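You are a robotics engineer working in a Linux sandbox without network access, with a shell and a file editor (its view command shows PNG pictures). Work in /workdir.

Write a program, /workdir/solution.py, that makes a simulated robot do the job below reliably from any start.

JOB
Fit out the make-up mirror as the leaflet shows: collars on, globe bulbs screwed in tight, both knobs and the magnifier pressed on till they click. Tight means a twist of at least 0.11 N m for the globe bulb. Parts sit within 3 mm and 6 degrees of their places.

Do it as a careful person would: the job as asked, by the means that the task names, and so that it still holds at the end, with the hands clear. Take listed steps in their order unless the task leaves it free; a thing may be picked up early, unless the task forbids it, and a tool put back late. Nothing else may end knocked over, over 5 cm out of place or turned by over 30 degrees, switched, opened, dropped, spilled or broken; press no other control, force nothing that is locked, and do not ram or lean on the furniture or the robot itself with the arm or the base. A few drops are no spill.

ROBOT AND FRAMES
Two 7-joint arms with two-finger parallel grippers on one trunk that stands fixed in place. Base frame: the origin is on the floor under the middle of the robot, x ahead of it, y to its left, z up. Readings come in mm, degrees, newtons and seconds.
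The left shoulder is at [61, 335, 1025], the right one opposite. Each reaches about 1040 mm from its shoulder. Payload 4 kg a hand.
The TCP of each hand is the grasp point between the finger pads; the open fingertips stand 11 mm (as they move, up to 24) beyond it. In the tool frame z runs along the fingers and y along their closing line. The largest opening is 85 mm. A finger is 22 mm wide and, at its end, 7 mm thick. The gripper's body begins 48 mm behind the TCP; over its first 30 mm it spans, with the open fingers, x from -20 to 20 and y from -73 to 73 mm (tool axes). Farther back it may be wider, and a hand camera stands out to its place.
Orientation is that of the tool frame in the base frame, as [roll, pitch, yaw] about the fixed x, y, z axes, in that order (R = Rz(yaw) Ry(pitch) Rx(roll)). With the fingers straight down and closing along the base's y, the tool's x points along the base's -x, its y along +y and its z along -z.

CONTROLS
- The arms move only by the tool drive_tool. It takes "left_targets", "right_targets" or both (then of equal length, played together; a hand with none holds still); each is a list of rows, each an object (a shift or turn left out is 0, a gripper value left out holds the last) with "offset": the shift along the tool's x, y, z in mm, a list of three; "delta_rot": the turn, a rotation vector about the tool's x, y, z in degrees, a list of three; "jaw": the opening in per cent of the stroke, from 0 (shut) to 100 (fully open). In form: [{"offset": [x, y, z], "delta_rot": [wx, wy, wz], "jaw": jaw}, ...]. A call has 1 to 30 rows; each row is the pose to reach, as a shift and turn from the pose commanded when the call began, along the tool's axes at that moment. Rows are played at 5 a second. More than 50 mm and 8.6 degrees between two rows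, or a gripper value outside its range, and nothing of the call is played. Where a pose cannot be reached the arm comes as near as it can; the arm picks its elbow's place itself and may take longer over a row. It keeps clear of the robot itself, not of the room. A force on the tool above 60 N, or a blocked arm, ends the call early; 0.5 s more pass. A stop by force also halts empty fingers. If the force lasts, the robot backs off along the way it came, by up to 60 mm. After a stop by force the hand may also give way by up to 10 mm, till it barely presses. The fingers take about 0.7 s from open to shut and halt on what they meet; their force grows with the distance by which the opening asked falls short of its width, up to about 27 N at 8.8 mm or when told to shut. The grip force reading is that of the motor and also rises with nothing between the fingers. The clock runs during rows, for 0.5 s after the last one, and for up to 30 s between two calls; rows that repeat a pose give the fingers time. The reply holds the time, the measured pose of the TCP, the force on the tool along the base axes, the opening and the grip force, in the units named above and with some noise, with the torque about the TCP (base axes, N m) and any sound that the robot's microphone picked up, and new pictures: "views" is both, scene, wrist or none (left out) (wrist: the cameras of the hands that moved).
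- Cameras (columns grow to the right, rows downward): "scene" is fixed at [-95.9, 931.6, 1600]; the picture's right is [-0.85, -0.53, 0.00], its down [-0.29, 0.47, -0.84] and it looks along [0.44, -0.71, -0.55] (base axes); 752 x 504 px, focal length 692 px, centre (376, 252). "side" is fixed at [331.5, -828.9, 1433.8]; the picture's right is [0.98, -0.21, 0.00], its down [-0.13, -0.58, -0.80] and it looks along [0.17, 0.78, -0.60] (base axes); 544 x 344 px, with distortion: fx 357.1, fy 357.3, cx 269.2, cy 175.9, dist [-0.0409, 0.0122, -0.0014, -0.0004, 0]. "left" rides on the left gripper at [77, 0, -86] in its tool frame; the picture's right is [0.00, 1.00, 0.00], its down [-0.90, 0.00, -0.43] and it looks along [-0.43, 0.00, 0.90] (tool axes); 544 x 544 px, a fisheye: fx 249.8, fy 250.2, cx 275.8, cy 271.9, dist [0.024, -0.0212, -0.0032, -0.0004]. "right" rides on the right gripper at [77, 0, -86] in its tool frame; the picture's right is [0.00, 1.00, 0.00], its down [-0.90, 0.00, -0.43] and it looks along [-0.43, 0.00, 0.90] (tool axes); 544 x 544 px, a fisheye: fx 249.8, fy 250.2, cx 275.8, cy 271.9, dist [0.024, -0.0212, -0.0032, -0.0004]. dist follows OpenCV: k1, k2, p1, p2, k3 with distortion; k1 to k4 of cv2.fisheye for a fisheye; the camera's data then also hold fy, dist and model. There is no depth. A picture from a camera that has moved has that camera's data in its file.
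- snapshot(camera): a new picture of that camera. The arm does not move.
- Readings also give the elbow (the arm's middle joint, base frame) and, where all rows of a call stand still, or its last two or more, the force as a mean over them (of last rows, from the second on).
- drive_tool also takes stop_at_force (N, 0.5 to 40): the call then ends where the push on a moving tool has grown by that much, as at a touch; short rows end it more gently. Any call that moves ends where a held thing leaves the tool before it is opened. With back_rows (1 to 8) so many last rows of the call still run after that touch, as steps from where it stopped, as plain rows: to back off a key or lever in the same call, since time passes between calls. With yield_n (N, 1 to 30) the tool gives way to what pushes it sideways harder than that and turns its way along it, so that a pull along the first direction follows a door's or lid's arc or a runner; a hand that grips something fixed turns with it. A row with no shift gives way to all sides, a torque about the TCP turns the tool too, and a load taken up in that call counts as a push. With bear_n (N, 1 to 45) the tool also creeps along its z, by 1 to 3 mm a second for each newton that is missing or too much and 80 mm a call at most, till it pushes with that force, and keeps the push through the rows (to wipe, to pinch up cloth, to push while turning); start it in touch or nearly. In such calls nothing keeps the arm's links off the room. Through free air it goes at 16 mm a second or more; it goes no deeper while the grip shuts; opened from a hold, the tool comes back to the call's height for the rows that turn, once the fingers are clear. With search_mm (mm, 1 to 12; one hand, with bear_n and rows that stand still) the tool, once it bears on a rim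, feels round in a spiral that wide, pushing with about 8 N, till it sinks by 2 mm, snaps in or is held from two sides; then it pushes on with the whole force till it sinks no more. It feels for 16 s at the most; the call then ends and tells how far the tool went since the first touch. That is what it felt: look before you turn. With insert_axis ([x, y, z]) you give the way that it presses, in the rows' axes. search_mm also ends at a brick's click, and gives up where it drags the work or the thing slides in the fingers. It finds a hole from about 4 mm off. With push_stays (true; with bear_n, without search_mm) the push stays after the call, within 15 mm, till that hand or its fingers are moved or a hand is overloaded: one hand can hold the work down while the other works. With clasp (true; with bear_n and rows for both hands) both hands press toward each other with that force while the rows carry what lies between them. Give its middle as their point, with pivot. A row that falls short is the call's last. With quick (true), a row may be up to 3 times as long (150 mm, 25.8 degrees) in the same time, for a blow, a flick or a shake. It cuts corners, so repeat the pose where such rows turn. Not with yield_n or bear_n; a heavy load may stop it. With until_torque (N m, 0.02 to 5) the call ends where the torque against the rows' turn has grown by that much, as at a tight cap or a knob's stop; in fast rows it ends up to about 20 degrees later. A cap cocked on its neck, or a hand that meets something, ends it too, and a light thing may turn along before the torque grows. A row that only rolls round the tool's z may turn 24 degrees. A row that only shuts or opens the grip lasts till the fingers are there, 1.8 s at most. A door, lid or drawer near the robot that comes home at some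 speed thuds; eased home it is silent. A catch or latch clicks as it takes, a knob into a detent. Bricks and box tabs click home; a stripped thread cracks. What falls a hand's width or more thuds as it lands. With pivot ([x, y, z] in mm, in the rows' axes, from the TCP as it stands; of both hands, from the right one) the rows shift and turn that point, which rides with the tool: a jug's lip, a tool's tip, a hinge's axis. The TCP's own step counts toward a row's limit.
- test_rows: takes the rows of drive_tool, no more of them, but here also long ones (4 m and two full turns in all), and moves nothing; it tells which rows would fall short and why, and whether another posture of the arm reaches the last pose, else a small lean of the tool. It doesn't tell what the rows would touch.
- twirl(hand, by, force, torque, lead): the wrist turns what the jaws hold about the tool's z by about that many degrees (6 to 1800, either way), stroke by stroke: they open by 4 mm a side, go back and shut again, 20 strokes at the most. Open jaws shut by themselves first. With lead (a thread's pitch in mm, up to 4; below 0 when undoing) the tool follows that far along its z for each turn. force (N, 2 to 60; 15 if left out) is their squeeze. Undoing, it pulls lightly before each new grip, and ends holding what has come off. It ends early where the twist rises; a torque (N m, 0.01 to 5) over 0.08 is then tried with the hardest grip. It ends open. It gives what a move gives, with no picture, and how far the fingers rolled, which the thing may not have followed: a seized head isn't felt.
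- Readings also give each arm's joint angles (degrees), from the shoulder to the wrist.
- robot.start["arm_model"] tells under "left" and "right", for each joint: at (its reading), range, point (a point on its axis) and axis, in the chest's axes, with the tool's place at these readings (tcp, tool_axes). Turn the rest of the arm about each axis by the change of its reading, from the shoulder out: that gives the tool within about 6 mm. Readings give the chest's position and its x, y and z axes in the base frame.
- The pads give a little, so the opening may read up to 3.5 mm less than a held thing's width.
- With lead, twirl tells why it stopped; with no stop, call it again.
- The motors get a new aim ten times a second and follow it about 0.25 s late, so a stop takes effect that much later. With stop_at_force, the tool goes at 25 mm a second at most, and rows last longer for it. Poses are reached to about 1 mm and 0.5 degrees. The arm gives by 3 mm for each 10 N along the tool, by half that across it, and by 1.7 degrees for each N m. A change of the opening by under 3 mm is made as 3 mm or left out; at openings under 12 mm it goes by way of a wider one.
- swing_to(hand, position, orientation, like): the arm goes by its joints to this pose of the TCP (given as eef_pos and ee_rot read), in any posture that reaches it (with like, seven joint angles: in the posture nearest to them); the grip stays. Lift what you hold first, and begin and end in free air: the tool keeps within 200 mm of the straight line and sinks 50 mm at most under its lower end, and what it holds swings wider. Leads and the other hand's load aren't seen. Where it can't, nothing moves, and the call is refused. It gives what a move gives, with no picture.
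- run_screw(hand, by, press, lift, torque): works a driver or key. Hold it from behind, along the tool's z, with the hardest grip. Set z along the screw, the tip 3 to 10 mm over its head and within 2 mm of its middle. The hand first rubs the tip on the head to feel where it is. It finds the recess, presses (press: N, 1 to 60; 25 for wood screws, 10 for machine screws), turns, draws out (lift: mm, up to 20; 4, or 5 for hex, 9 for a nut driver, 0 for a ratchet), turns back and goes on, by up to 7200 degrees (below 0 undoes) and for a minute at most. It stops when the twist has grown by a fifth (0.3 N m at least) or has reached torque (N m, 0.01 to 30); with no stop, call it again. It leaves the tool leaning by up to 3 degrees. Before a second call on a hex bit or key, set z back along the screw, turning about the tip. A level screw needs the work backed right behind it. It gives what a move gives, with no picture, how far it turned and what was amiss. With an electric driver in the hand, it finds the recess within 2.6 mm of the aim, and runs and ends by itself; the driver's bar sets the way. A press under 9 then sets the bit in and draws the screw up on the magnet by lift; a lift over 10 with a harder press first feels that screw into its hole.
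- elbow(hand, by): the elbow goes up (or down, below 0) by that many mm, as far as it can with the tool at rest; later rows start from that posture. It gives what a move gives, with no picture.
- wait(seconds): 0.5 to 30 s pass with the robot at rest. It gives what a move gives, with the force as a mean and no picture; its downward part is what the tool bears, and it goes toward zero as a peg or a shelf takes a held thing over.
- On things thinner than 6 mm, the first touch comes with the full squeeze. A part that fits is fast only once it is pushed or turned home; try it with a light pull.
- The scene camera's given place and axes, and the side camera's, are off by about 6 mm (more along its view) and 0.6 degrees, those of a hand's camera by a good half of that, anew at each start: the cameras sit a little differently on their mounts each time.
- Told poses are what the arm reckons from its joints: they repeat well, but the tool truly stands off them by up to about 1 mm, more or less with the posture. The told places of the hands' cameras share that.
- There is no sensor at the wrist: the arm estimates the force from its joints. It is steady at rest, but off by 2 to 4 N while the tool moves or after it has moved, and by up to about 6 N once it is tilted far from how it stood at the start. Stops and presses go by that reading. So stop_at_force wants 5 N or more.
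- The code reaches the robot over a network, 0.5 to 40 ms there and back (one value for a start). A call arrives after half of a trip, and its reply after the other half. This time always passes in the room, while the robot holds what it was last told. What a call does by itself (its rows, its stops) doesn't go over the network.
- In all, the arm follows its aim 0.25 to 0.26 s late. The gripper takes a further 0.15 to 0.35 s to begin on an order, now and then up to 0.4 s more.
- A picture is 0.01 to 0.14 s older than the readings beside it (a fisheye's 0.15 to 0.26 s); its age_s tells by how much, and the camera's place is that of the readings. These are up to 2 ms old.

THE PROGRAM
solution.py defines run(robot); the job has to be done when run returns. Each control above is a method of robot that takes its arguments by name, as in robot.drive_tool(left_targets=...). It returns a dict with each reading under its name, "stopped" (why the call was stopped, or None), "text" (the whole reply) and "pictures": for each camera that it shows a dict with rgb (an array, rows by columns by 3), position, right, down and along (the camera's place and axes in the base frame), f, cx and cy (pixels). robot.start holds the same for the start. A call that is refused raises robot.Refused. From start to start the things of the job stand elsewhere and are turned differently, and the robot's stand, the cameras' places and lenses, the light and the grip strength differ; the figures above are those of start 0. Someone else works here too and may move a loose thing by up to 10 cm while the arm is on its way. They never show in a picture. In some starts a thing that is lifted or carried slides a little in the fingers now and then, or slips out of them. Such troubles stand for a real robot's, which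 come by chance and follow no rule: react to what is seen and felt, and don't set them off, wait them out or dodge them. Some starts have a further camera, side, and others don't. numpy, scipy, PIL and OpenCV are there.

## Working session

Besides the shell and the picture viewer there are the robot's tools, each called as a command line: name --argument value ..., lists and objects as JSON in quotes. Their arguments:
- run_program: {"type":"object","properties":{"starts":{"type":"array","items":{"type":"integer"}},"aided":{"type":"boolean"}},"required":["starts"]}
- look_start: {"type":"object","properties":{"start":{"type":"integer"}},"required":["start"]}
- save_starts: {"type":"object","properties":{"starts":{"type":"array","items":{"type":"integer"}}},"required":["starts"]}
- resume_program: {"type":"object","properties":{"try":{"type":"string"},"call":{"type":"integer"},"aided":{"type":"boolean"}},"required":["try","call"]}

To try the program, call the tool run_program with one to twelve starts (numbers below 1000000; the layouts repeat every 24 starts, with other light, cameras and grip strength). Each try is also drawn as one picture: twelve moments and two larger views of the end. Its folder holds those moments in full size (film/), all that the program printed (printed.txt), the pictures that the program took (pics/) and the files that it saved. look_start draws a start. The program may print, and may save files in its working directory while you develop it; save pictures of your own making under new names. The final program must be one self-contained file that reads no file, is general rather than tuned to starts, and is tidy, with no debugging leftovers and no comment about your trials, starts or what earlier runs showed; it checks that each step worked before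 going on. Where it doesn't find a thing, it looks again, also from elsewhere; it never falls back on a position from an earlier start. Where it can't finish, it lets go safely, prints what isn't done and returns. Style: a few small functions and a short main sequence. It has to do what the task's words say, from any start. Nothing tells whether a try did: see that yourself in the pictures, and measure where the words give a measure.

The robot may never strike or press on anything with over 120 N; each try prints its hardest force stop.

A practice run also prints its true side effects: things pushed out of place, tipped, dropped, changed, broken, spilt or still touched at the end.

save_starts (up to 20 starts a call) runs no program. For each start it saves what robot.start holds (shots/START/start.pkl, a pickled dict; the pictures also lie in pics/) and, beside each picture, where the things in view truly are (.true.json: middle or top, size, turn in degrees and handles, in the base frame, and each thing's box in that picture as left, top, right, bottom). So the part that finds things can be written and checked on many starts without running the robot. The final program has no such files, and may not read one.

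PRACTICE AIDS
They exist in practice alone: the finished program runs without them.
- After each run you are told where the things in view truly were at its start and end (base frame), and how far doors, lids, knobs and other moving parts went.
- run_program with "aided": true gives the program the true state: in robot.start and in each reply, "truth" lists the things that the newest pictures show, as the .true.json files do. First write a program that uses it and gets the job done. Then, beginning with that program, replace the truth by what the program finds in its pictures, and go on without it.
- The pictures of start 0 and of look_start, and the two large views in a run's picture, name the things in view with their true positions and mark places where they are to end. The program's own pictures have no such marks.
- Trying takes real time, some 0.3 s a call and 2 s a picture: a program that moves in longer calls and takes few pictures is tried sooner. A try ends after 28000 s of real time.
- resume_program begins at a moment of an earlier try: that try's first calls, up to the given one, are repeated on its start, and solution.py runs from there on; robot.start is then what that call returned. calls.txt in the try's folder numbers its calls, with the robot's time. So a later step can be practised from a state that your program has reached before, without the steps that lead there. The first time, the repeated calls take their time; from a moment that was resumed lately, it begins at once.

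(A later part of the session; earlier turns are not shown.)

run_program --starts '[30000,30001,30002,30003,30004,30005,30006,30007,30008,30009,30010,30011]'

```text
start 30000: the program ran to its end; ended at 1701 s after 1067 calls; force stops 0; side effects: none; picture: runs/039_start30000/film.png
truly, at the start (base frame, mm): make-up mirror middle [625.0, 20.0, 827.0], turned -90.0 degrees; brass collar middle [515.0, 235.0, 811.0], turned -90.0 degrees; brass collar middle [515.0, 300.0, 811.0], turned -90.0 degrees; brass collar middle [580.0, 235.0, 811.0], turned -90.0 degrees; brass collar middle [580.0, 300.0, 811.0], turned -90.0 degrees; brass collar middle [638.0, 250.0, 811.0], turned -137.0 degrees; brass collar middle [651.0, 314.0, 811.0], turned 26.0 degrees; globe bulb middle [523.0, -219.0, 841.0], turned -90.0 degrees; globe bulb middle [585.0, -219.0, 841.0], turned -90.0 degrees; globe bulb middle [647.0, -219.0, 841.0], turned -90.0 degrees; globe bulb middle [606.0, -435.0, 817.0], turned 28.0 degrees; globe bulb middle [585.0, -281.0, 841.0], turned -90.0 degrees; globe bulb middle [510.0, -442.0, 817.0], turned 137.0 degrees; dimmer knob middle [526.0, 414.0, 814.0], turned -123.0 degrees; dimmer knob middle [655.0, 370.0, 814.0], turned -90.0 degrees; spot magnifier middle [582.0, 370.0, 815.0], turned -90.0 degrees
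truly, at the end (base frame, mm): make-up mirror middle [625.0, 20.0, 827.0], turned -90.0 degrees; brass collar middle [569.0, 138.0, 839.0], turned -99.0 degrees; brass collar middle [571.0, -98.0, 839.0], turned -130.0 degrees; brass collar middle [644.0, 138.0, 839.0], turned -100.0 degrees; brass collar middle [646.0, -98.0, 839.0], turned -130.0 degrees; brass collar middle [719.0, 139.0, 839.0], turned -147.0 degrees; brass collar middle [720.0, -98.0, 839.0], turned -3.0 degrees; globe bulb middle [570.0, 138.0, 867.0], turned 123.0 degrees; globe bulb middle [645.0, 138.0, 867.0], turned 133.0 degrees; globe bulb middle [720.0, 138.0, 867.0], turned 122.0 degrees; globe bulb middle [645.0, -98.0, 867.0], turned -80.0 degrees; globe bulb middle [720.0, -98.0, 867.0], turned 103.0 degrees; globe bulb middle [570.0, -98.0, 867.0], turned -63.0 degrees; dimmer knob middle [525.0, 82.0, 842.0], turned 137.0 degrees; dimmer knob middle [525.0, -42.0, 842.0], turned -180.0 degrees; spot magnifier middle [527.0, 20.0, 843.0], turned -120.0 degrees

start 30001: the program ran to its end; ended at 1803 s after 1117 calls; force stops 0; side effects: none; picture: runs/039_start30001/film.png
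truly, at the start (base frame, mm): make-up mirror middle [725.0, -80.0, 827.0], turned -90.0 degrees; brass collar middle [615.0, 135.0, 811.0], turned -90.0 degrees; brass collar middle [615.0, 200.0, 811.0], turned -90.0 degrees; brass collar middle [680.0, 135.0, 811.0], turned -90.0 degrees; brass collar middle [673.0, 190.0, 811.0], turned 92.0 degrees; brass collar middle [759.0, 112.0, 811.0], turned -35.0 degrees; brass collar middle [745.0, 200.0, 811.0], turned -90.0 degrees; globe bulb middle [667.0, -259.0, 822.0], turned 127.0 degrees; globe bulb middle [685.0, -319.0, 841.0], turned -90.0 degrees; globe bulb middle [747.0, -319.0, 841.0], turned -90.0 degrees; globe bulb middle [707.0, -490.0, 817.0], turned -149.0 degrees; globe bulb middle [685.0, -381.0, 841.0], turned -90.0 degrees; globe bulb middle [653.0, -447.0, 822.0], turned 10.0 degrees; dimmer knob middle [768.0, 324.0, 811.0], turned -8.0 degrees; dimmer knob middle [755.0, 270.0, 814.0], turned -90.0 degrees; spot magnifier middle [682.0, 270.0, 815.0], turned -90.0 degrees
truly, at the end (base frame, mm): make-up mirror middle [728.0, -82.0, 827.0], turned -90.0 degrees; brass collar middle [672.0, 36.0, 839.0], turned -102.0 degrees; brass collar middle [674.0, -201.0, 839.0], turned -117.0 degrees; brass collar middle [747.0, 36.0, 839.0], turned -80.0 degrees; brass collar middle [748.0, -201.0, 839.0], turned 63.0 degrees; brass collar middle [822.0, 36.0, 839.0], turned -34.0 degrees; brass collar middle [824.0, -199.0, 839.0], turned -118.0 degrees; globe bulb middle [673.0, -200.0, 867.0], turned 26.0 degrees; globe bulb middle [747.0, 36.0, 867.0], turned 122.0 degrees; globe bulb middle [822.0, 36.0, 867.0], turned 125.0 degrees; globe bulb middle [748.0, -200.0, 867.0], turned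 107.0 degrees; globe bulb middle [672.0, 36.0, 867.0], turned 125.0 degrees; globe bulb middle [823.0, -200.0, 867.0], turned -5.0 degrees; dimmer knob middle [627.0, -20.0, 842.0], turned -56.0 degrees; dimmer knob middle [628.0, -144.0, 842.0], turned -163.0 degrees; spot magnifier middle [630.0, -82.0, 843.0], turned -121.0 degrees

start 30002: the program ran to its end; ended at 1657 s after 1044 calls; force stops 0; side effects: none; picture: runs/039_start30002/film.png
truly, at the start (base frame, mm): make-up mirror middle [673.0, -74.0, 827.0], turned -90.0 degrees; brass collar middle [562.0, 141.0, 811.0], turned -90.0 degrees; brass collar middle [562.0, 206.0, 811.0], turned -90.0 degrees; brass collar middle [627.0, 141.0, 811.0], turned -90.0 degrees; brass collar middle [627.0, 206.0, 811.0], turned -90.0 degrees; brass collar middle [692.0, 141.0, 811.0], turned -90.0 degrees; brass collar middle [692.0, 206.0, 811.0], turned -90.0 degrees; globe bulb middle [571.0, -313.0, 841.0], turned -90.0 degrees; globe bulb middle [633.0, -313.0, 841.0], turned -90.0 degrees; globe bulb middle [695.0, -313.0, 841.0], turned -90.0 degrees; globe bulb middle [530.0, -423.0, 820.0], turned 166.0 degrees; globe bulb middle [654.0, -452.0, 822.0], turned 23.0 degrees; globe bulb middle [695.0, -375.0, 841.0], turned -90.0 degrees; dimmer knob middle [626.0, 326.0, 812.0], turned -81.0 degrees; dimmer knob middle [708.0, 290.0, 814.0], turned 43.0 degrees; spot magnifier middle [629.0, 276.0, 815.0], turned -90.0 degrees
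truly, at the end (base frame, mm): make-up mirror middle [673.0, -75.0, 827.0], turned -90.0 degrees; brass collar middle [618.0, 42.0, 839.0], turned -100.0 degrees; brass collar middle [617.0, -193.0, 839.0], turned -120.0 degrees; brass collar middle [693.0, 42.0, 839.0], turned -91.0 degrees; brass collar middle [692.0, -193.0, 839.0], turned -119.0 degrees; brass collar middle [767.0, 43.0, 839.0], turned -91.0 degrees; brass collar middle [767.0, -193.0, 839.0], turned -119.0 degrees; globe bulb middle [618.0, 43.0, 867.0], turned 123.0 degrees; globe bulb middle [693.0, 43.0, 867.0], turned 122.0 degrees; globe bulb middle [768.0, 43.0, 867.0], turned 164.0 degrees; globe bulb middle [617.0, -193.0, 867.0], turned 7.0 degrees; globe bulb middle [692.0, -193.0, 867.0], turned -2.0 degrees; globe bulb middle [767.0, -193.0, 867.0], turned 103.0 degrees; dimmer knob middle [573.0, -13.0, 842.0], turned -159.0 degrees; dimmer knob middle [573.0, -137.0, 842.0], turned -40.0 degrees; spot magnifier middle [575.0, -75.0, 843.0], turned -90.0 degrees

start 30003: the program ran to its end; ended at 1758 s after 1083 calls; force stops 0; side effects: none; picture: runs/039_start30003/film.png
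truly, at the start (base frame, mm): make-up mirror middle [725.0, -80.0, 827.0], turned -90.0 degrees; brass collar middle [615.0, 135.0, 811.0], turned -90.0 degrees; brass collar middle [615.0, 200.0, 811.0], turned -90.0 degrees; brass collar middle [680.0, 135.0, 811.0], turned -90.0 degrees; brass collar middle [680.0, 200.0, 811.0], turned -90.0 degrees; brass collar middle [782.0, 119.0, 811.0], turned -16.0 degrees; brass collar middle [745.0, 200.0, 811.0], turned -90.0 degrees; globe bulb middle [623.0, -319.0, 841.0], turned -90.0 degrees; globe bulb middle [685.0, -319.0, 841.0], turned -90.0 degrees; globe bulb middle [764.0, -271.0, 821.0], turned 31.0 degrees; globe bulb middle [607.0, -526.0, 817.0], turned -120.0 degrees; globe bulb middle [685.0, -381.0, 841.0], turned -90.0 degrees; globe bulb middle [754.0, -466.0, 822.0], turned -66.0 degrees; dimmer knob middle [564.0, 216.0, 812.0], turned -109.0 degrees; dimmer knob middle [754.0, 253.0, 814.0], turned 0.0 degrees; spot magnifier middle [654.0, 293.0, 815.0], turned 74.0 degrees
truly, at the end (base frame, mm): make-up mirror middle [726.0, -83.0, 827.0], turned -90.0 degrees; brass collar middle [672.0, 35.0, 839.0], turned -101.0 degrees; brass collar middle [671.0, -201.0, 839.0], turned -120.0 degrees; brass collar middle [748.0, 35.0, 839.0], turned -92.0 degrees; brass collar middle [745.0, -200.0, 839.0], turned -119.0 degrees; brass collar middle [822.0, 35.0, 839.0], turned -16.0 degrees; brass collar middle [822.0, -201.0, 839.0], turned -120.0 degrees; globe bulb middle [747.0, 35.0, 867.0], turned 123.0 degrees; globe bulb middle [822.0, 35.0, 867.0], turned 33.0 degrees; globe bulb middle [821.0, -201.0, 867.0], turned 45.0 degrees; globe bulb middle [671.0, -200.0, 867.0], turned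 -13.0 degrees; globe bulb middle [672.0, 36.0, 867.0], turned 123.0 degrees; globe bulb middle [746.0, -201.0, 867.0], turned 68.0 degrees; dimmer knob middle [626.0, -144.0, 842.0], turned -169.0 degrees; dimmer knob middle [627.0, -20.0, 842.0], turned -51.0 degrees; spot magnifier middle [628.0, -82.0, 843.0], turned 34.0 degrees

start 30004: the program ran to its end; ended at 1753 s after 1095 calls; force stops 0; side effects: none; picture: runs/039_start30004/film.png
truly, at the start (base frame, mm): make-up mirror middle [725.0, 20.0, 827.0], turned -90.0 degrees; brass collar middle [615.0, 235.0, 811.0], turned -90.0 degrees; brass collar middle [615.0, 300.0, 811.0], turned -90.0 degrees; brass collar middle [680.0, 235.0, 811.0], turned -90.0 degrees; brass collar middle [680.0, 300.0, 811.0], turned -90.0 degrees; brass collar middle [735.0, 259.0, 811.0], turned 86.0 degrees; brass collar middle [754.0, 419.0, 811.0], turned 45.0 degrees; globe bulb middle [623.0, -219.0, 841.0], turned -90.0 degrees; globe bulb middle [685.0, -219.0, 841.0], turned -90.0 degrees; globe bulb middle [747.0, -219.0, 841.0], turned -90.0 degrees; globe bulb middle [623.0, -281.0, 841.0], turned -90.0 degrees; globe bulb middle [690.0, -347.0, 821.0], turned 134.0 degrees; globe bulb middle [619.0, -360.0, 821.0], turned 156.0 degrees; dimmer knob middle [561.0, 288.0, 811.0], turned -98.0 degrees; dimmer knob middle [758.0, 350.0, 814.0], turned 39.0 degrees; spot magnifier middle [664.0, 419.0, 814.0], turned -74.0 degrees
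truly, at the end (base frame, mm): make-up mirror middle [725.0, 18.0, 827.0], turned -90.0 degrees; brass collar middle [670.0, 136.0, 839.0], turned -98.0 degrees; brass collar middle [746.0, -100.0, 839.0], turned -120.0 degrees; brass collar middle [745.0, 136.0, 839.0], turned -100.0 degrees; brass collar middle [821.0, -99.0, 839.0], turned -121.0 degrees; brass collar middle [820.0, 136.0, 839.0], turned 87.0 degrees; brass collar middle [671.0, -101.0, 839.0], turned -4.0 degrees; globe bulb middle [670.0, 136.0, 867.0], turned 125.0 degrees; globe bulb middle [745.0, 136.0, 867.0], turned 113.0 degrees; globe bulb middle [820.0, 137.0, 867.0], turned 121.0 degrees; globe bulb middle [821.0, -99.0, 867.0], turned 103.0 degrees; globe bulb middle [746.0, -100.0, 867.0], turned -22.0 degrees; globe bulb middle [671.0, -100.0, 867.0], turned 28.0 degrees; dimmer knob middle [626.0, -44.0, 842.0], turned -177.0 degrees; dimmer knob middle [625.0, 80.0, 842.0], turned -11.0 degrees; spot magnifier middle [627.0, 18.0, 843.0], turned -126.0 degrees

start 30005: the program ran to its end; ended at 1759 s after 1098 calls; force stops 0; side effects: none; picture: runs/039_start30005/film.png
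truly, at the start (base frame, mm): make-up mirror middle [675.0, -30.0, 827.0], turned -90.0 degrees; brass collar middle [565.0, 185.0, 811.0], turned -90.0 degrees; brass collar middle [565.0, 250.0, 811.0], turned -90.0 degrees; brass collar middle [622.0, 195.0, 811.0], turned -170.0 degrees; brass collar middle [630.0, 250.0, 811.0], turned -90.0 degrees; brass collar middle [730.0, 225.0, 811.0], turned -176.0 degrees; brass collar middle [633.0, 368.0, 811.0], turned 126.0 degrees; globe bulb middle [573.0, -269.0, 841.0], turned -90.0 degrees; globe bulb middle [635.0, -269.0, 841.0], turned -90.0 degrees; globe bulb middle [708.0, -222.0, 827.0], turned 22.0 degrees; globe bulb middle [721.0, -409.0, 822.0], turned 148.0 degrees; globe bulb middle [579.0, -468.0, 817.0], turned -20.0 degrees; globe bulb middle [697.0, -331.0, 841.0], turned -90.0 degrees; dimmer knob middle [539.0, 298.0, 814.0], turned 134.0 degrees; dimmer knob middle [740.0, 270.0, 814.0], turned -9.0 degrees; spot magnifier middle [720.0, 341.0, 815.0], turned -167.0 degrees
truly, at the end (base frame, mm): make-up mirror middle [678.0, -30.0, 827.0], turned -90.0 degrees; brass collar middle [623.0, 88.0, 839.0], turned -92.0 degrees; brass collar middle [698.0, -147.0, 839.0], turned -118.0 degrees; brass collar middle [698.0, 88.0, 839.0], turned -139.0 degrees; brass collar middle [773.0, -147.0, 839.0], turned -109.0 degrees; brass collar middle [773.0, 89.0, 839.0], turned 174.0 degrees; brass collar middle [623.0, -147.0, 839.0], turned 55.0 degrees; globe bulb middle [697.0, 89.0, 867.0], turned 114.0 degrees; globe bulb middle [772.0, 89.0, 867.0], turned 113.0 degrees; globe bulb middle [623.0, -148.0, 867.0], turned 53.0 degrees; globe bulb middle [773.0, -147.0, 867.0], turned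 3.0 degrees; globe bulb middle [698.0, -147.0, 867.0], turned -161.0 degrees; globe bulb middle [622.0, 88.0, 867.0], turned 133.0 degrees; dimmer knob middle [578.0, -92.0, 842.0], turned 126.0 degrees; dimmer knob middle [577.0, 32.0, 842.0], turned -29.0 degrees; spot magnifier middle [580.0, -30.0, 843.0], turned 153.0 degrees

start 30006: the program ran to its end; ended at 1701 s after 1080 calls; force stops 0; side effects: none; picture: runs/039_start30006/film.png
truly, at the start (base frame, mm): make-up mirror middle [625.0, -30.0, 827.0], turned -90.0 degrees; brass collar middle [515.0, 185.0, 811.0], turned -90.0 degrees; brass collar middle [515.0, 250.0, 811.0], turned -90.0 degrees; brass collar middle [580.0, 185.0, 811.0], turned -90.0 degrees; brass collar middle [580.0, 250.0, 811.0], turned -90.0 degrees; brass collar middle [663.0, 156.0, 811.0], turned 23.0 degrees; brass collar middle [663.0, 247.0, 811.0], turned 67.0 degrees; globe bulb middle [523.0, -269.0, 841.0], turned -90.0 degrees; globe bulb middle [585.0, -269.0, 841.0], turned -90.0 degrees; globe bulb middle [647.0, -269.0, 841.0], turned -90.0 degrees; globe bulb middle [523.0, -331.0, 841.0], turned -90.0 degrees; globe bulb middle [519.0, -406.0, 822.0], turned 135.0 degrees; globe bulb middle [653.0, -472.0, 817.0], turned -74.0 degrees; dimmer knob middle [491.0, 323.0, 814.0], turned -49.0 degrees; dimmer knob middle [642.0, 327.0, 814.0], turned 139.0 degrees; spot magnifier middle [582.0, 320.0, 815.0], turned -90.0 degrees
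truly, at the end (base frame, mm): make-up mirror middle [626.0, -31.0, 827.0], turned -90.0 degrees; brass collar middle [570.0, 87.0, 839.0], turned -101.0 degrees; brass collar middle [570.0, -150.0, 839.0], turned -117.0 degrees; brass collar middle [646.0, 86.0, 839.0], turned -91.0 degrees; brass collar middle [646.0, -150.0, 839.0], turned -115.0 degrees; brass collar middle [720.0, 87.0, 839.0], turned 63.0 degrees; brass collar middle [720.0, -150.0, 839.0], turned 37.0 degrees; globe bulb middle [571.0, 87.0, 867.0], turned 131.0 degrees; globe bulb middle [646.0, 87.0, 867.0], turned 124.0 degrees; globe bulb middle [721.0, 87.0, 867.0], turned 113.0 degrees; globe bulb middle [720.0, -149.0, 867.0], turned 114.0 degrees; globe bulb middle [645.0, -149.0, 867.0], turned 28.0 degrees; globe bulb middle [570.0, -149.0, 867.0], turned -150.0 degrees; dimmer knob middle [525.0, -93.0, 842.0], turned -110.0 degrees; dimmer knob middle [526.0, 31.0, 842.0], turned 82.0 degrees; spot magnifier middle [528.0, -31.0, 843.0], turned -131.0 degrees

start 30007: the program ran to its end; ended at 1764 s after 1073 calls; force stops 0; side effects: none; picture: runs/039_start30007/film.png
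truly, at the start (base frame, mm): make-up mirror middle [725.0, 20.0, 827.0], turned -90.0 degrees; brass collar middle [615.0, 235.0, 811.0], turned -90.0 degrees; brass collar middle [615.0, 300.0, 811.0], turned -90.0 degrees; brass collar middle [687.0, 217.0, 811.0], turned 171.0 degrees; brass collar middle [680.0, 300.0, 811.0], turned -90.0 degrees; brass collar middle [745.0, 235.0, 811.0], turned -90.0 degrees; brass collar middle [745.0, 300.0, 811.0], turned -90.0 degrees; globe bulb middle [620.0, -168.0, 826.0], turned 86.0 degrees; globe bulb middle [685.0, -219.0, 841.0], turned -90.0 degrees; globe bulb middle [747.0, -219.0, 841.0], turned -90.0 degrees; globe bulb middle [623.0, -281.0, 841.0], turned -90.0 degrees; globe bulb middle [715.0, -358.0, 822.0], turned -31.0 degrees; globe bulb middle [607.0, -356.0, 822.0], turned 138.0 degrees; dimmer knob middle [608.0, 420.0, 812.0], turned -16.0 degrees; dimmer knob middle [783.0, 398.0, 814.0], turned -53.0 degrees; spot magnifier middle [682.0, 370.0, 815.0], turned -90.0 degrees
truly, at the end (base frame, mm): make-up mirror middle [725.0, 19.0, 827.0], turned -90.0 degrees; brass collar middle [670.0, 137.0, 839.0], turned -99.0 degrees; brass collar middle [670.0, -99.0, 839.0], turned -130.0 degrees; brass collar middle [744.0, 137.0, 839.0], turned 162.0 degrees; brass collar middle [745.0, -99.0, 839.0], turned -120.0 degrees; brass collar middle [821.0, 137.0, 839.0], turned -88.0 degrees; brass collar middle [820.0, -99.0, 839.0], turned -120.0 degrees; globe bulb middle [670.0, -99.0, 867.0], turned 45.0 degrees; globe bulb middle [745.0, 137.0, 867.0], turned 115.0 degrees; globe bulb middle [820.0, 137.0, 867.0], turned 121.0 degrees; globe bulb middle [670.0, 137.0, 867.0], turned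 124.0 degrees; globe bulb middle [745.0, -99.0, 867.0], turned -19.0 degrees; globe bulb middle [820.0, -99.0, 867.0], turned 23.0 degrees; dimmer knob middle [625.0, -43.0, 842.0], turned -107.0 degrees; dimmer knob middle [625.0, 81.0, 842.0], turned -123.0 degrees; spot magnifier middle [627.0, 19.0, 843.0], turned -120.0 degrees

start 30008: the program ran to its end; ended at 1725 s after 1070 calls; force stops 0; side effects: none; picture: runs/039_start30008/film.png
truly, at the start (base frame, mm): make-up mirror middle [625.0, -30.0, 827.0], turned -90.0 degrees; brass collar middle [554.0, 194.0, 811.0], turned 179.0 degrees; brass collar middle [515.0, 250.0, 811.0], turned -90.0 degrees; brass collar middle [614.0, 181.0, 811.0], turned 156.0 degrees; brass collar middle [580.0, 250.0, 811.0], turned -90.0 degrees; brass collar middle [671.0, 198.0, 811.0], turned 5.0 degrees; brass collar middle [657.0, 303.0, 811.0], turned 30.0 degrees; globe bulb middle [500.0, -202.0, 821.0], turned 94.0 degrees; globe bulb middle [585.0, -269.0, 841.0], turned -90.0 degrees; globe bulb middle [647.0, -269.0, 841.0], turned -90.0 degrees; globe bulb middle [495.0, -388.0, 825.0], turned -58.0 degrees; globe bulb middle [564.0, -391.0, 822.0], turned -135.0 degrees; globe bulb middle [715.0, -316.0, 822.0], turned 25.0 degrees; dimmer knob middle [507.0, 305.0, 814.0], turned -9.0 degrees; dimmer knob middle [691.0, 360.0, 814.0], turned 54.0 degrees; spot magnifier middle [573.0, 332.0, 815.0], turned 155.0 degrees
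truly, at the end (base frame, mm): make-up mirror middle [626.0, -32.0, 827.0], turned -90.0 degrees; brass collar middle [572.0, 86.0, 839.0], turned 167.0 degrees; brass collar middle [646.0, -150.0, 839.0], turned -121.0 degrees; brass collar middle [647.0, 86.0, 839.0], turned 156.0 degrees; brass collar middle [721.0, -151.0, 839.0], turned -118.0 degrees; brass collar middle [722.0, 85.0, 839.0], turned -5.0 degrees; brass collar middle [570.0, -150.0, 839.0], turned -10.0 degrees; globe bulb middle [571.0, -149.0, 867.0], turned -11.0 degrees; globe bulb middle [647.0, 86.0, 867.0], turned 122.0 degrees; globe bulb middle [722.0, 86.0, 867.0], turned 111.0 degrees; globe bulb middle [646.0, -150.0, 867.0], turned 5.0 degrees; globe bulb middle [721.0, -150.0, 867.0], turned 30.0 degrees; globe bulb middle [572.0, 87.0, 867.0], turned -34.0 degrees; dimmer knob middle [526.0, -93.0, 842.0], turned -99.0 degrees; dimmer knob middle [527.0, 31.0, 842.0], turned 4.0 degrees; spot magnifier middle [528.0, -31.0, 843.0], turned 114.0 degrees

start 30009: the program ran to its end; ended at 1734 s after 1091 calls; force stops 0; side effects: none; picture: runs/039_start30009/film.png
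truly, at the start (base frame, mm): make-up mirror middle [625.0, 70.0, 827.0], turned -90.0 degrees; brass collar middle [515.0, 285.0, 811.0], turned -90.0 degrees; brass collar middle [512.0, 364.0, 811.0], turned 165.0 degrees; brass collar middle [579.0, 307.0, 811.0], turned 148.0 degrees; brass collar middle [652.0, 472.0, 810.0], turned 42.0 degrees; brass collar middle [682.0, 270.0, 811.0], turned -54.0 degrees; brass collar middle [654.0, 357.0, 811.0], turned 167.0 degrees; globe bulb middle [487.0, -124.0, 821.0], turned -175.0 degrees; globe bulb middle [585.0, -169.0, 841.0], turned -90.0 degrees; globe bulb middle [654.0, -120.0, 826.0], turned 90.0 degrees; globe bulb middle [577.0, -303.0, 822.0], turned -75.0 degrees; globe bulb middle [585.0, -231.0, 841.0], turned -90.0 degrees; globe bulb middle [706.0, -297.0, 822.0], turned -39.0 degrees; dimmer knob middle [477.0, 419.0, 814.0], turned -114.0 degrees; dimmer knob middle [655.0, 420.0, 814.0], turned -90.0 degrees; spot magnifier middle [582.0, 420.0, 815.0], turned -90.0 degrees
truly, at the end (base frame, mm): make-up mirror middle [627.0, 67.0, 827.0], turned -91.0 degrees; brass collar middle [573.0, 185.0, 839.0], turned -100.0 degrees; brass collar middle [645.0, -52.0, 839.0], turned 134.0 degrees; brass collar middle [648.0, 184.0, 839.0], turned 138.0 degrees; brass collar middle [570.0, -51.0, 839.0], turned -6.0 degrees; brass collar middle [723.0, 183.0, 839.0], turned -54.0 degrees; brass collar middle [720.0, -52.0, 839.0], turned 134.0 degrees; globe bulb middle [573.0, 186.0, 867.0], turned 54.0 degrees; globe bulb middle [723.0, 184.0, 867.0], turned 172.0 degrees; globe bulb middle [570.0, -50.0, 867.0], turned 27.0 degrees; globe bulb middle [645.0, -51.0, 867.0], turned 100.0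 degrees; globe bulb middle [648.0, 185.0, 867.0], turned 124.0 degrees; globe bulb middle [720.0, -52.0, 867.0], turned -100.0 degrees; dimmer knob middle [526.0, 6.0, 842.0], turned -149.0 degrees; dimmer knob middle [527.0, 130.0, 842.0], turned -92.0 degrees; spot magnifier middle [529.0, 68.0, 843.0], turned -130.0 degrees

start 30010: the program ran to its end; ended at 1808 s after 1116 calls; force stops 0; side effects: none; picture: runs/039_start30010/film.png
truly, at the start (base frame, mm): make-up mirror middle [675.0, -80.0, 827.0], turned -90.0 degrees; brass collar middle [565.0, 135.0, 811.0], turned -90.0 degrees; brass collar middle [565.0, 200.0, 811.0], turned -90.0 degrees; brass collar middle [630.0, 135.0, 811.0], turned -90.0 degrees; brass collar middle [630.0, 200.0, 811.0], turned -90.0 degrees; brass collar middle [695.0, 135.0, 811.0], turned -90.0 degrees; brass collar middle [695.0, 200.0, 811.0], turned -90.0 degrees; globe bulb middle [573.0, -319.0, 841.0], turned -90.0 degrees; globe bulb middle [638.0, -271.0, 826.0], turned 96.0 degrees; globe bulb middle [703.0, -271.0, 826.0], turned 122.0 degrees; globe bulb middle [622.0, -426.0, 826.0], turned -82.0 degrees; globe bulb middle [560.0, -458.0, 822.0], turned 29.0 degrees; globe bulb middle [684.0, -494.0, 817.0], turned -120.0 degrees; dimmer knob middle [532.0, 324.0, 812.0], turned -39.0 degrees; dimmer knob middle [727.0, 311.0, 814.0], turned -54.0 degrees; spot magnifier middle [632.0, 270.0, 815.0], turned -90.0 degrees
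truly, at the end (base frame, mm): make-up mirror middle [676.0, -81.0, 827.0], turned -90.0 degrees; brass collar middle [620.0, 37.0, 839.0], turned -100.0 degrees; brass collar middle [620.0, -199.0, 839.0], turned -110.0 degrees; brass collar middle [696.0, 37.0, 839.0], turned -101.0 degrees; brass collar middle [696.0, -199.0, 839.0], turned -120.0 degrees; brass collar middle [771.0, 36.0, 839.0], turned -92.0 degrees; brass collar middle [770.0, -199.0, 839.0], turned -120.0 degrees; globe bulb middle [771.0, 37.0, 867.0], turned 124.0 degrees; globe bulb middle [620.0, -199.0, 867.0], turned 19.0 degrees; globe bulb middle [695.0, -199.0, 867.0], turned 19.0 degrees; globe bulb middle [621.0, 37.0, 867.0], turned 35.0 degrees; globe bulb middle [770.0, -199.0, 867.0], turned 116.0 degrees; globe bulb middle [696.0, 37.0, 867.0], turned 106.0 degrees; dimmer knob middle [576.0, -143.0, 842.0], turned -129.0 degrees; dimmer knob middle [576.0, -19.0, 842.0], turned -104.0 degrees; spot magnifier middle [578.0, -81.0, 843.0], turned -121.0 degrees

start 30011: the program ran to its end; ended at 1691 s after 1045 calls; force stops 0; side effects: none; picture: runs/039_start30011/film.png
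truly, at the start (base frame, mm): make-up mirror middle [675.0, -80.0, 827.0], turned -90.0 degrees; brass collar middle [565.0, 135.0, 811.0], turned -90.0 degrees; brass collar middle [565.0, 200.0, 811.0], turned -90.0 degrees; brass collar middle [630.0, 135.0, 811.0], turned -90.0 degrees; brass collar middle [639.0, 235.0, 811.0], turned 57.0 degrees; brass collar middle [693.0, 109.0, 811.0], turned -23.0 degrees; brass collar middle [715.0, 190.0, 811.0], turned 158.0 degrees; globe bulb middle [573.0, -319.0, 841.0], turned -90.0 degrees; globe bulb middle [635.0, -319.0, 841.0], turned -90.0 degrees; globe bulb middle [697.0, -319.0, 841.0], turned -90.0 degrees; globe bulb middle [652.0, -476.0, 819.0], turned -88.0 degrees; globe bulb middle [635.0, -381.0, 841.0], turned -90.0 degrees; globe bulb middle [562.0, -420.0, 837.0], turned -131.0 degrees; dimmer knob middle [551.0, 282.0, 814.0], turned -176.0 degrees; dimmer knob middle [715.0, 309.0, 814.0], turned 101.0 degrees; spot magnifier middle [627.0, 305.0, 815.0], turned 170.0 degrees
truly, at the end (base frame, mm): make-up mirror middle [676.0, -83.0, 827.0], turned -90.0 degrees; brass collar middle [621.0, 35.0, 839.0], turned -101.0 degrees; brass collar middle [696.0, -201.0, 839.0], turned -112.0 degrees; brass collar middle [697.0, 35.0, 839.0], turned -101.0 degrees; brass collar middle [621.0, -201.0, 839.0], turned 26.0 degrees; brass collar middle [772.0, 35.0, 839.0], turned 18.0 degrees; brass collar middle [771.0, -201.0, 839.0], turned 128.0 degrees; globe bulb middle [621.0, 36.0, 867.0], turned 123.0 degrees; globe bulb middle [696.0, 35.0, 867.0], turned 123.0 degrees; globe bulb middle [771.0, 35.0, 867.0], turned 123.0 degrees; globe bulb middle [621.0, -200.0, 867.0], turned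 62.0 degrees; globe bulb middle [771.0, -201.0, 867.0], turned 102.0 degrees; globe bulb middle [696.0, -201.0, 867.0], turned 72.0 degrees; dimmer knob middle [576.0, -144.0, 842.0], turned 113.0 degrees; dimmer knob middle [576.0, -20.0, 842.0], turned 43.0 degrees; spot magnifier middle [578.0, -82.0, 843.0], turned 130.0 degrees
```

```bash
cd /workdir; ls runs/039_start30003; for d in runs/039_*; do echo $d printed=$(wc -c < $d/printed.txt); done; head -5 runs/039_start30003/calls.txt; awk '{$1="";$2="";$3=""; print}' runs/039_start30003/calls.txt | sort | uniq -c | sort -rn | head; ls runs/039_start30003/pics | head -8; ls runs/039_start30003/pics | wc -l; cat runs/039_start30003/pics/$(ls runs/039_start30003/pics | grep json | tail -1)
```

```text
calls.txt
film
film.png
pics
printed.txt
solution.py
runs/039_start30000 printed=0
runs/039_start30001 printed=0
runs/039_start30002 printed=0
runs/039_start30003 printed=0
runs/039_start30004 printed=0
runs/039_start30005 printed=0
runs/039_start30006 printed=0
runs/039_start30007 printed=0
runs/039_start30008 printed=0
runs/039_start30009 printed=0
runs/039_start30010 printed=0
runs/039_start30011 printed=0
1 7.0 s swing_to
2 14.1 s swing_to
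3 17.0 s drive_tool
4 17.7 s drive_tool
5 17.7 s snapshot
    966    drive_tool
    105    snapshot
     12    swing_to
000_left.json
000_left.png
000_right.json
000_right.png
000_scene.json
000_scene.png
000_side.json
000_side.png
218
{"position": [739.0, -202.1, 1051.6], "right": [0.1756, -0.9844, 0.0029], "down": [-0.9798, -0.1745, 0.0975], "along": [-0.0955, -0.02, -0.9952], "f": 249.8, "cx": 275.8, "cy": 271.9, "fy": 250.2, "dist": [0.024, -0.0212, -0.0032, -0.0004], "model": "fisheye", "age_s": 0.184}
```

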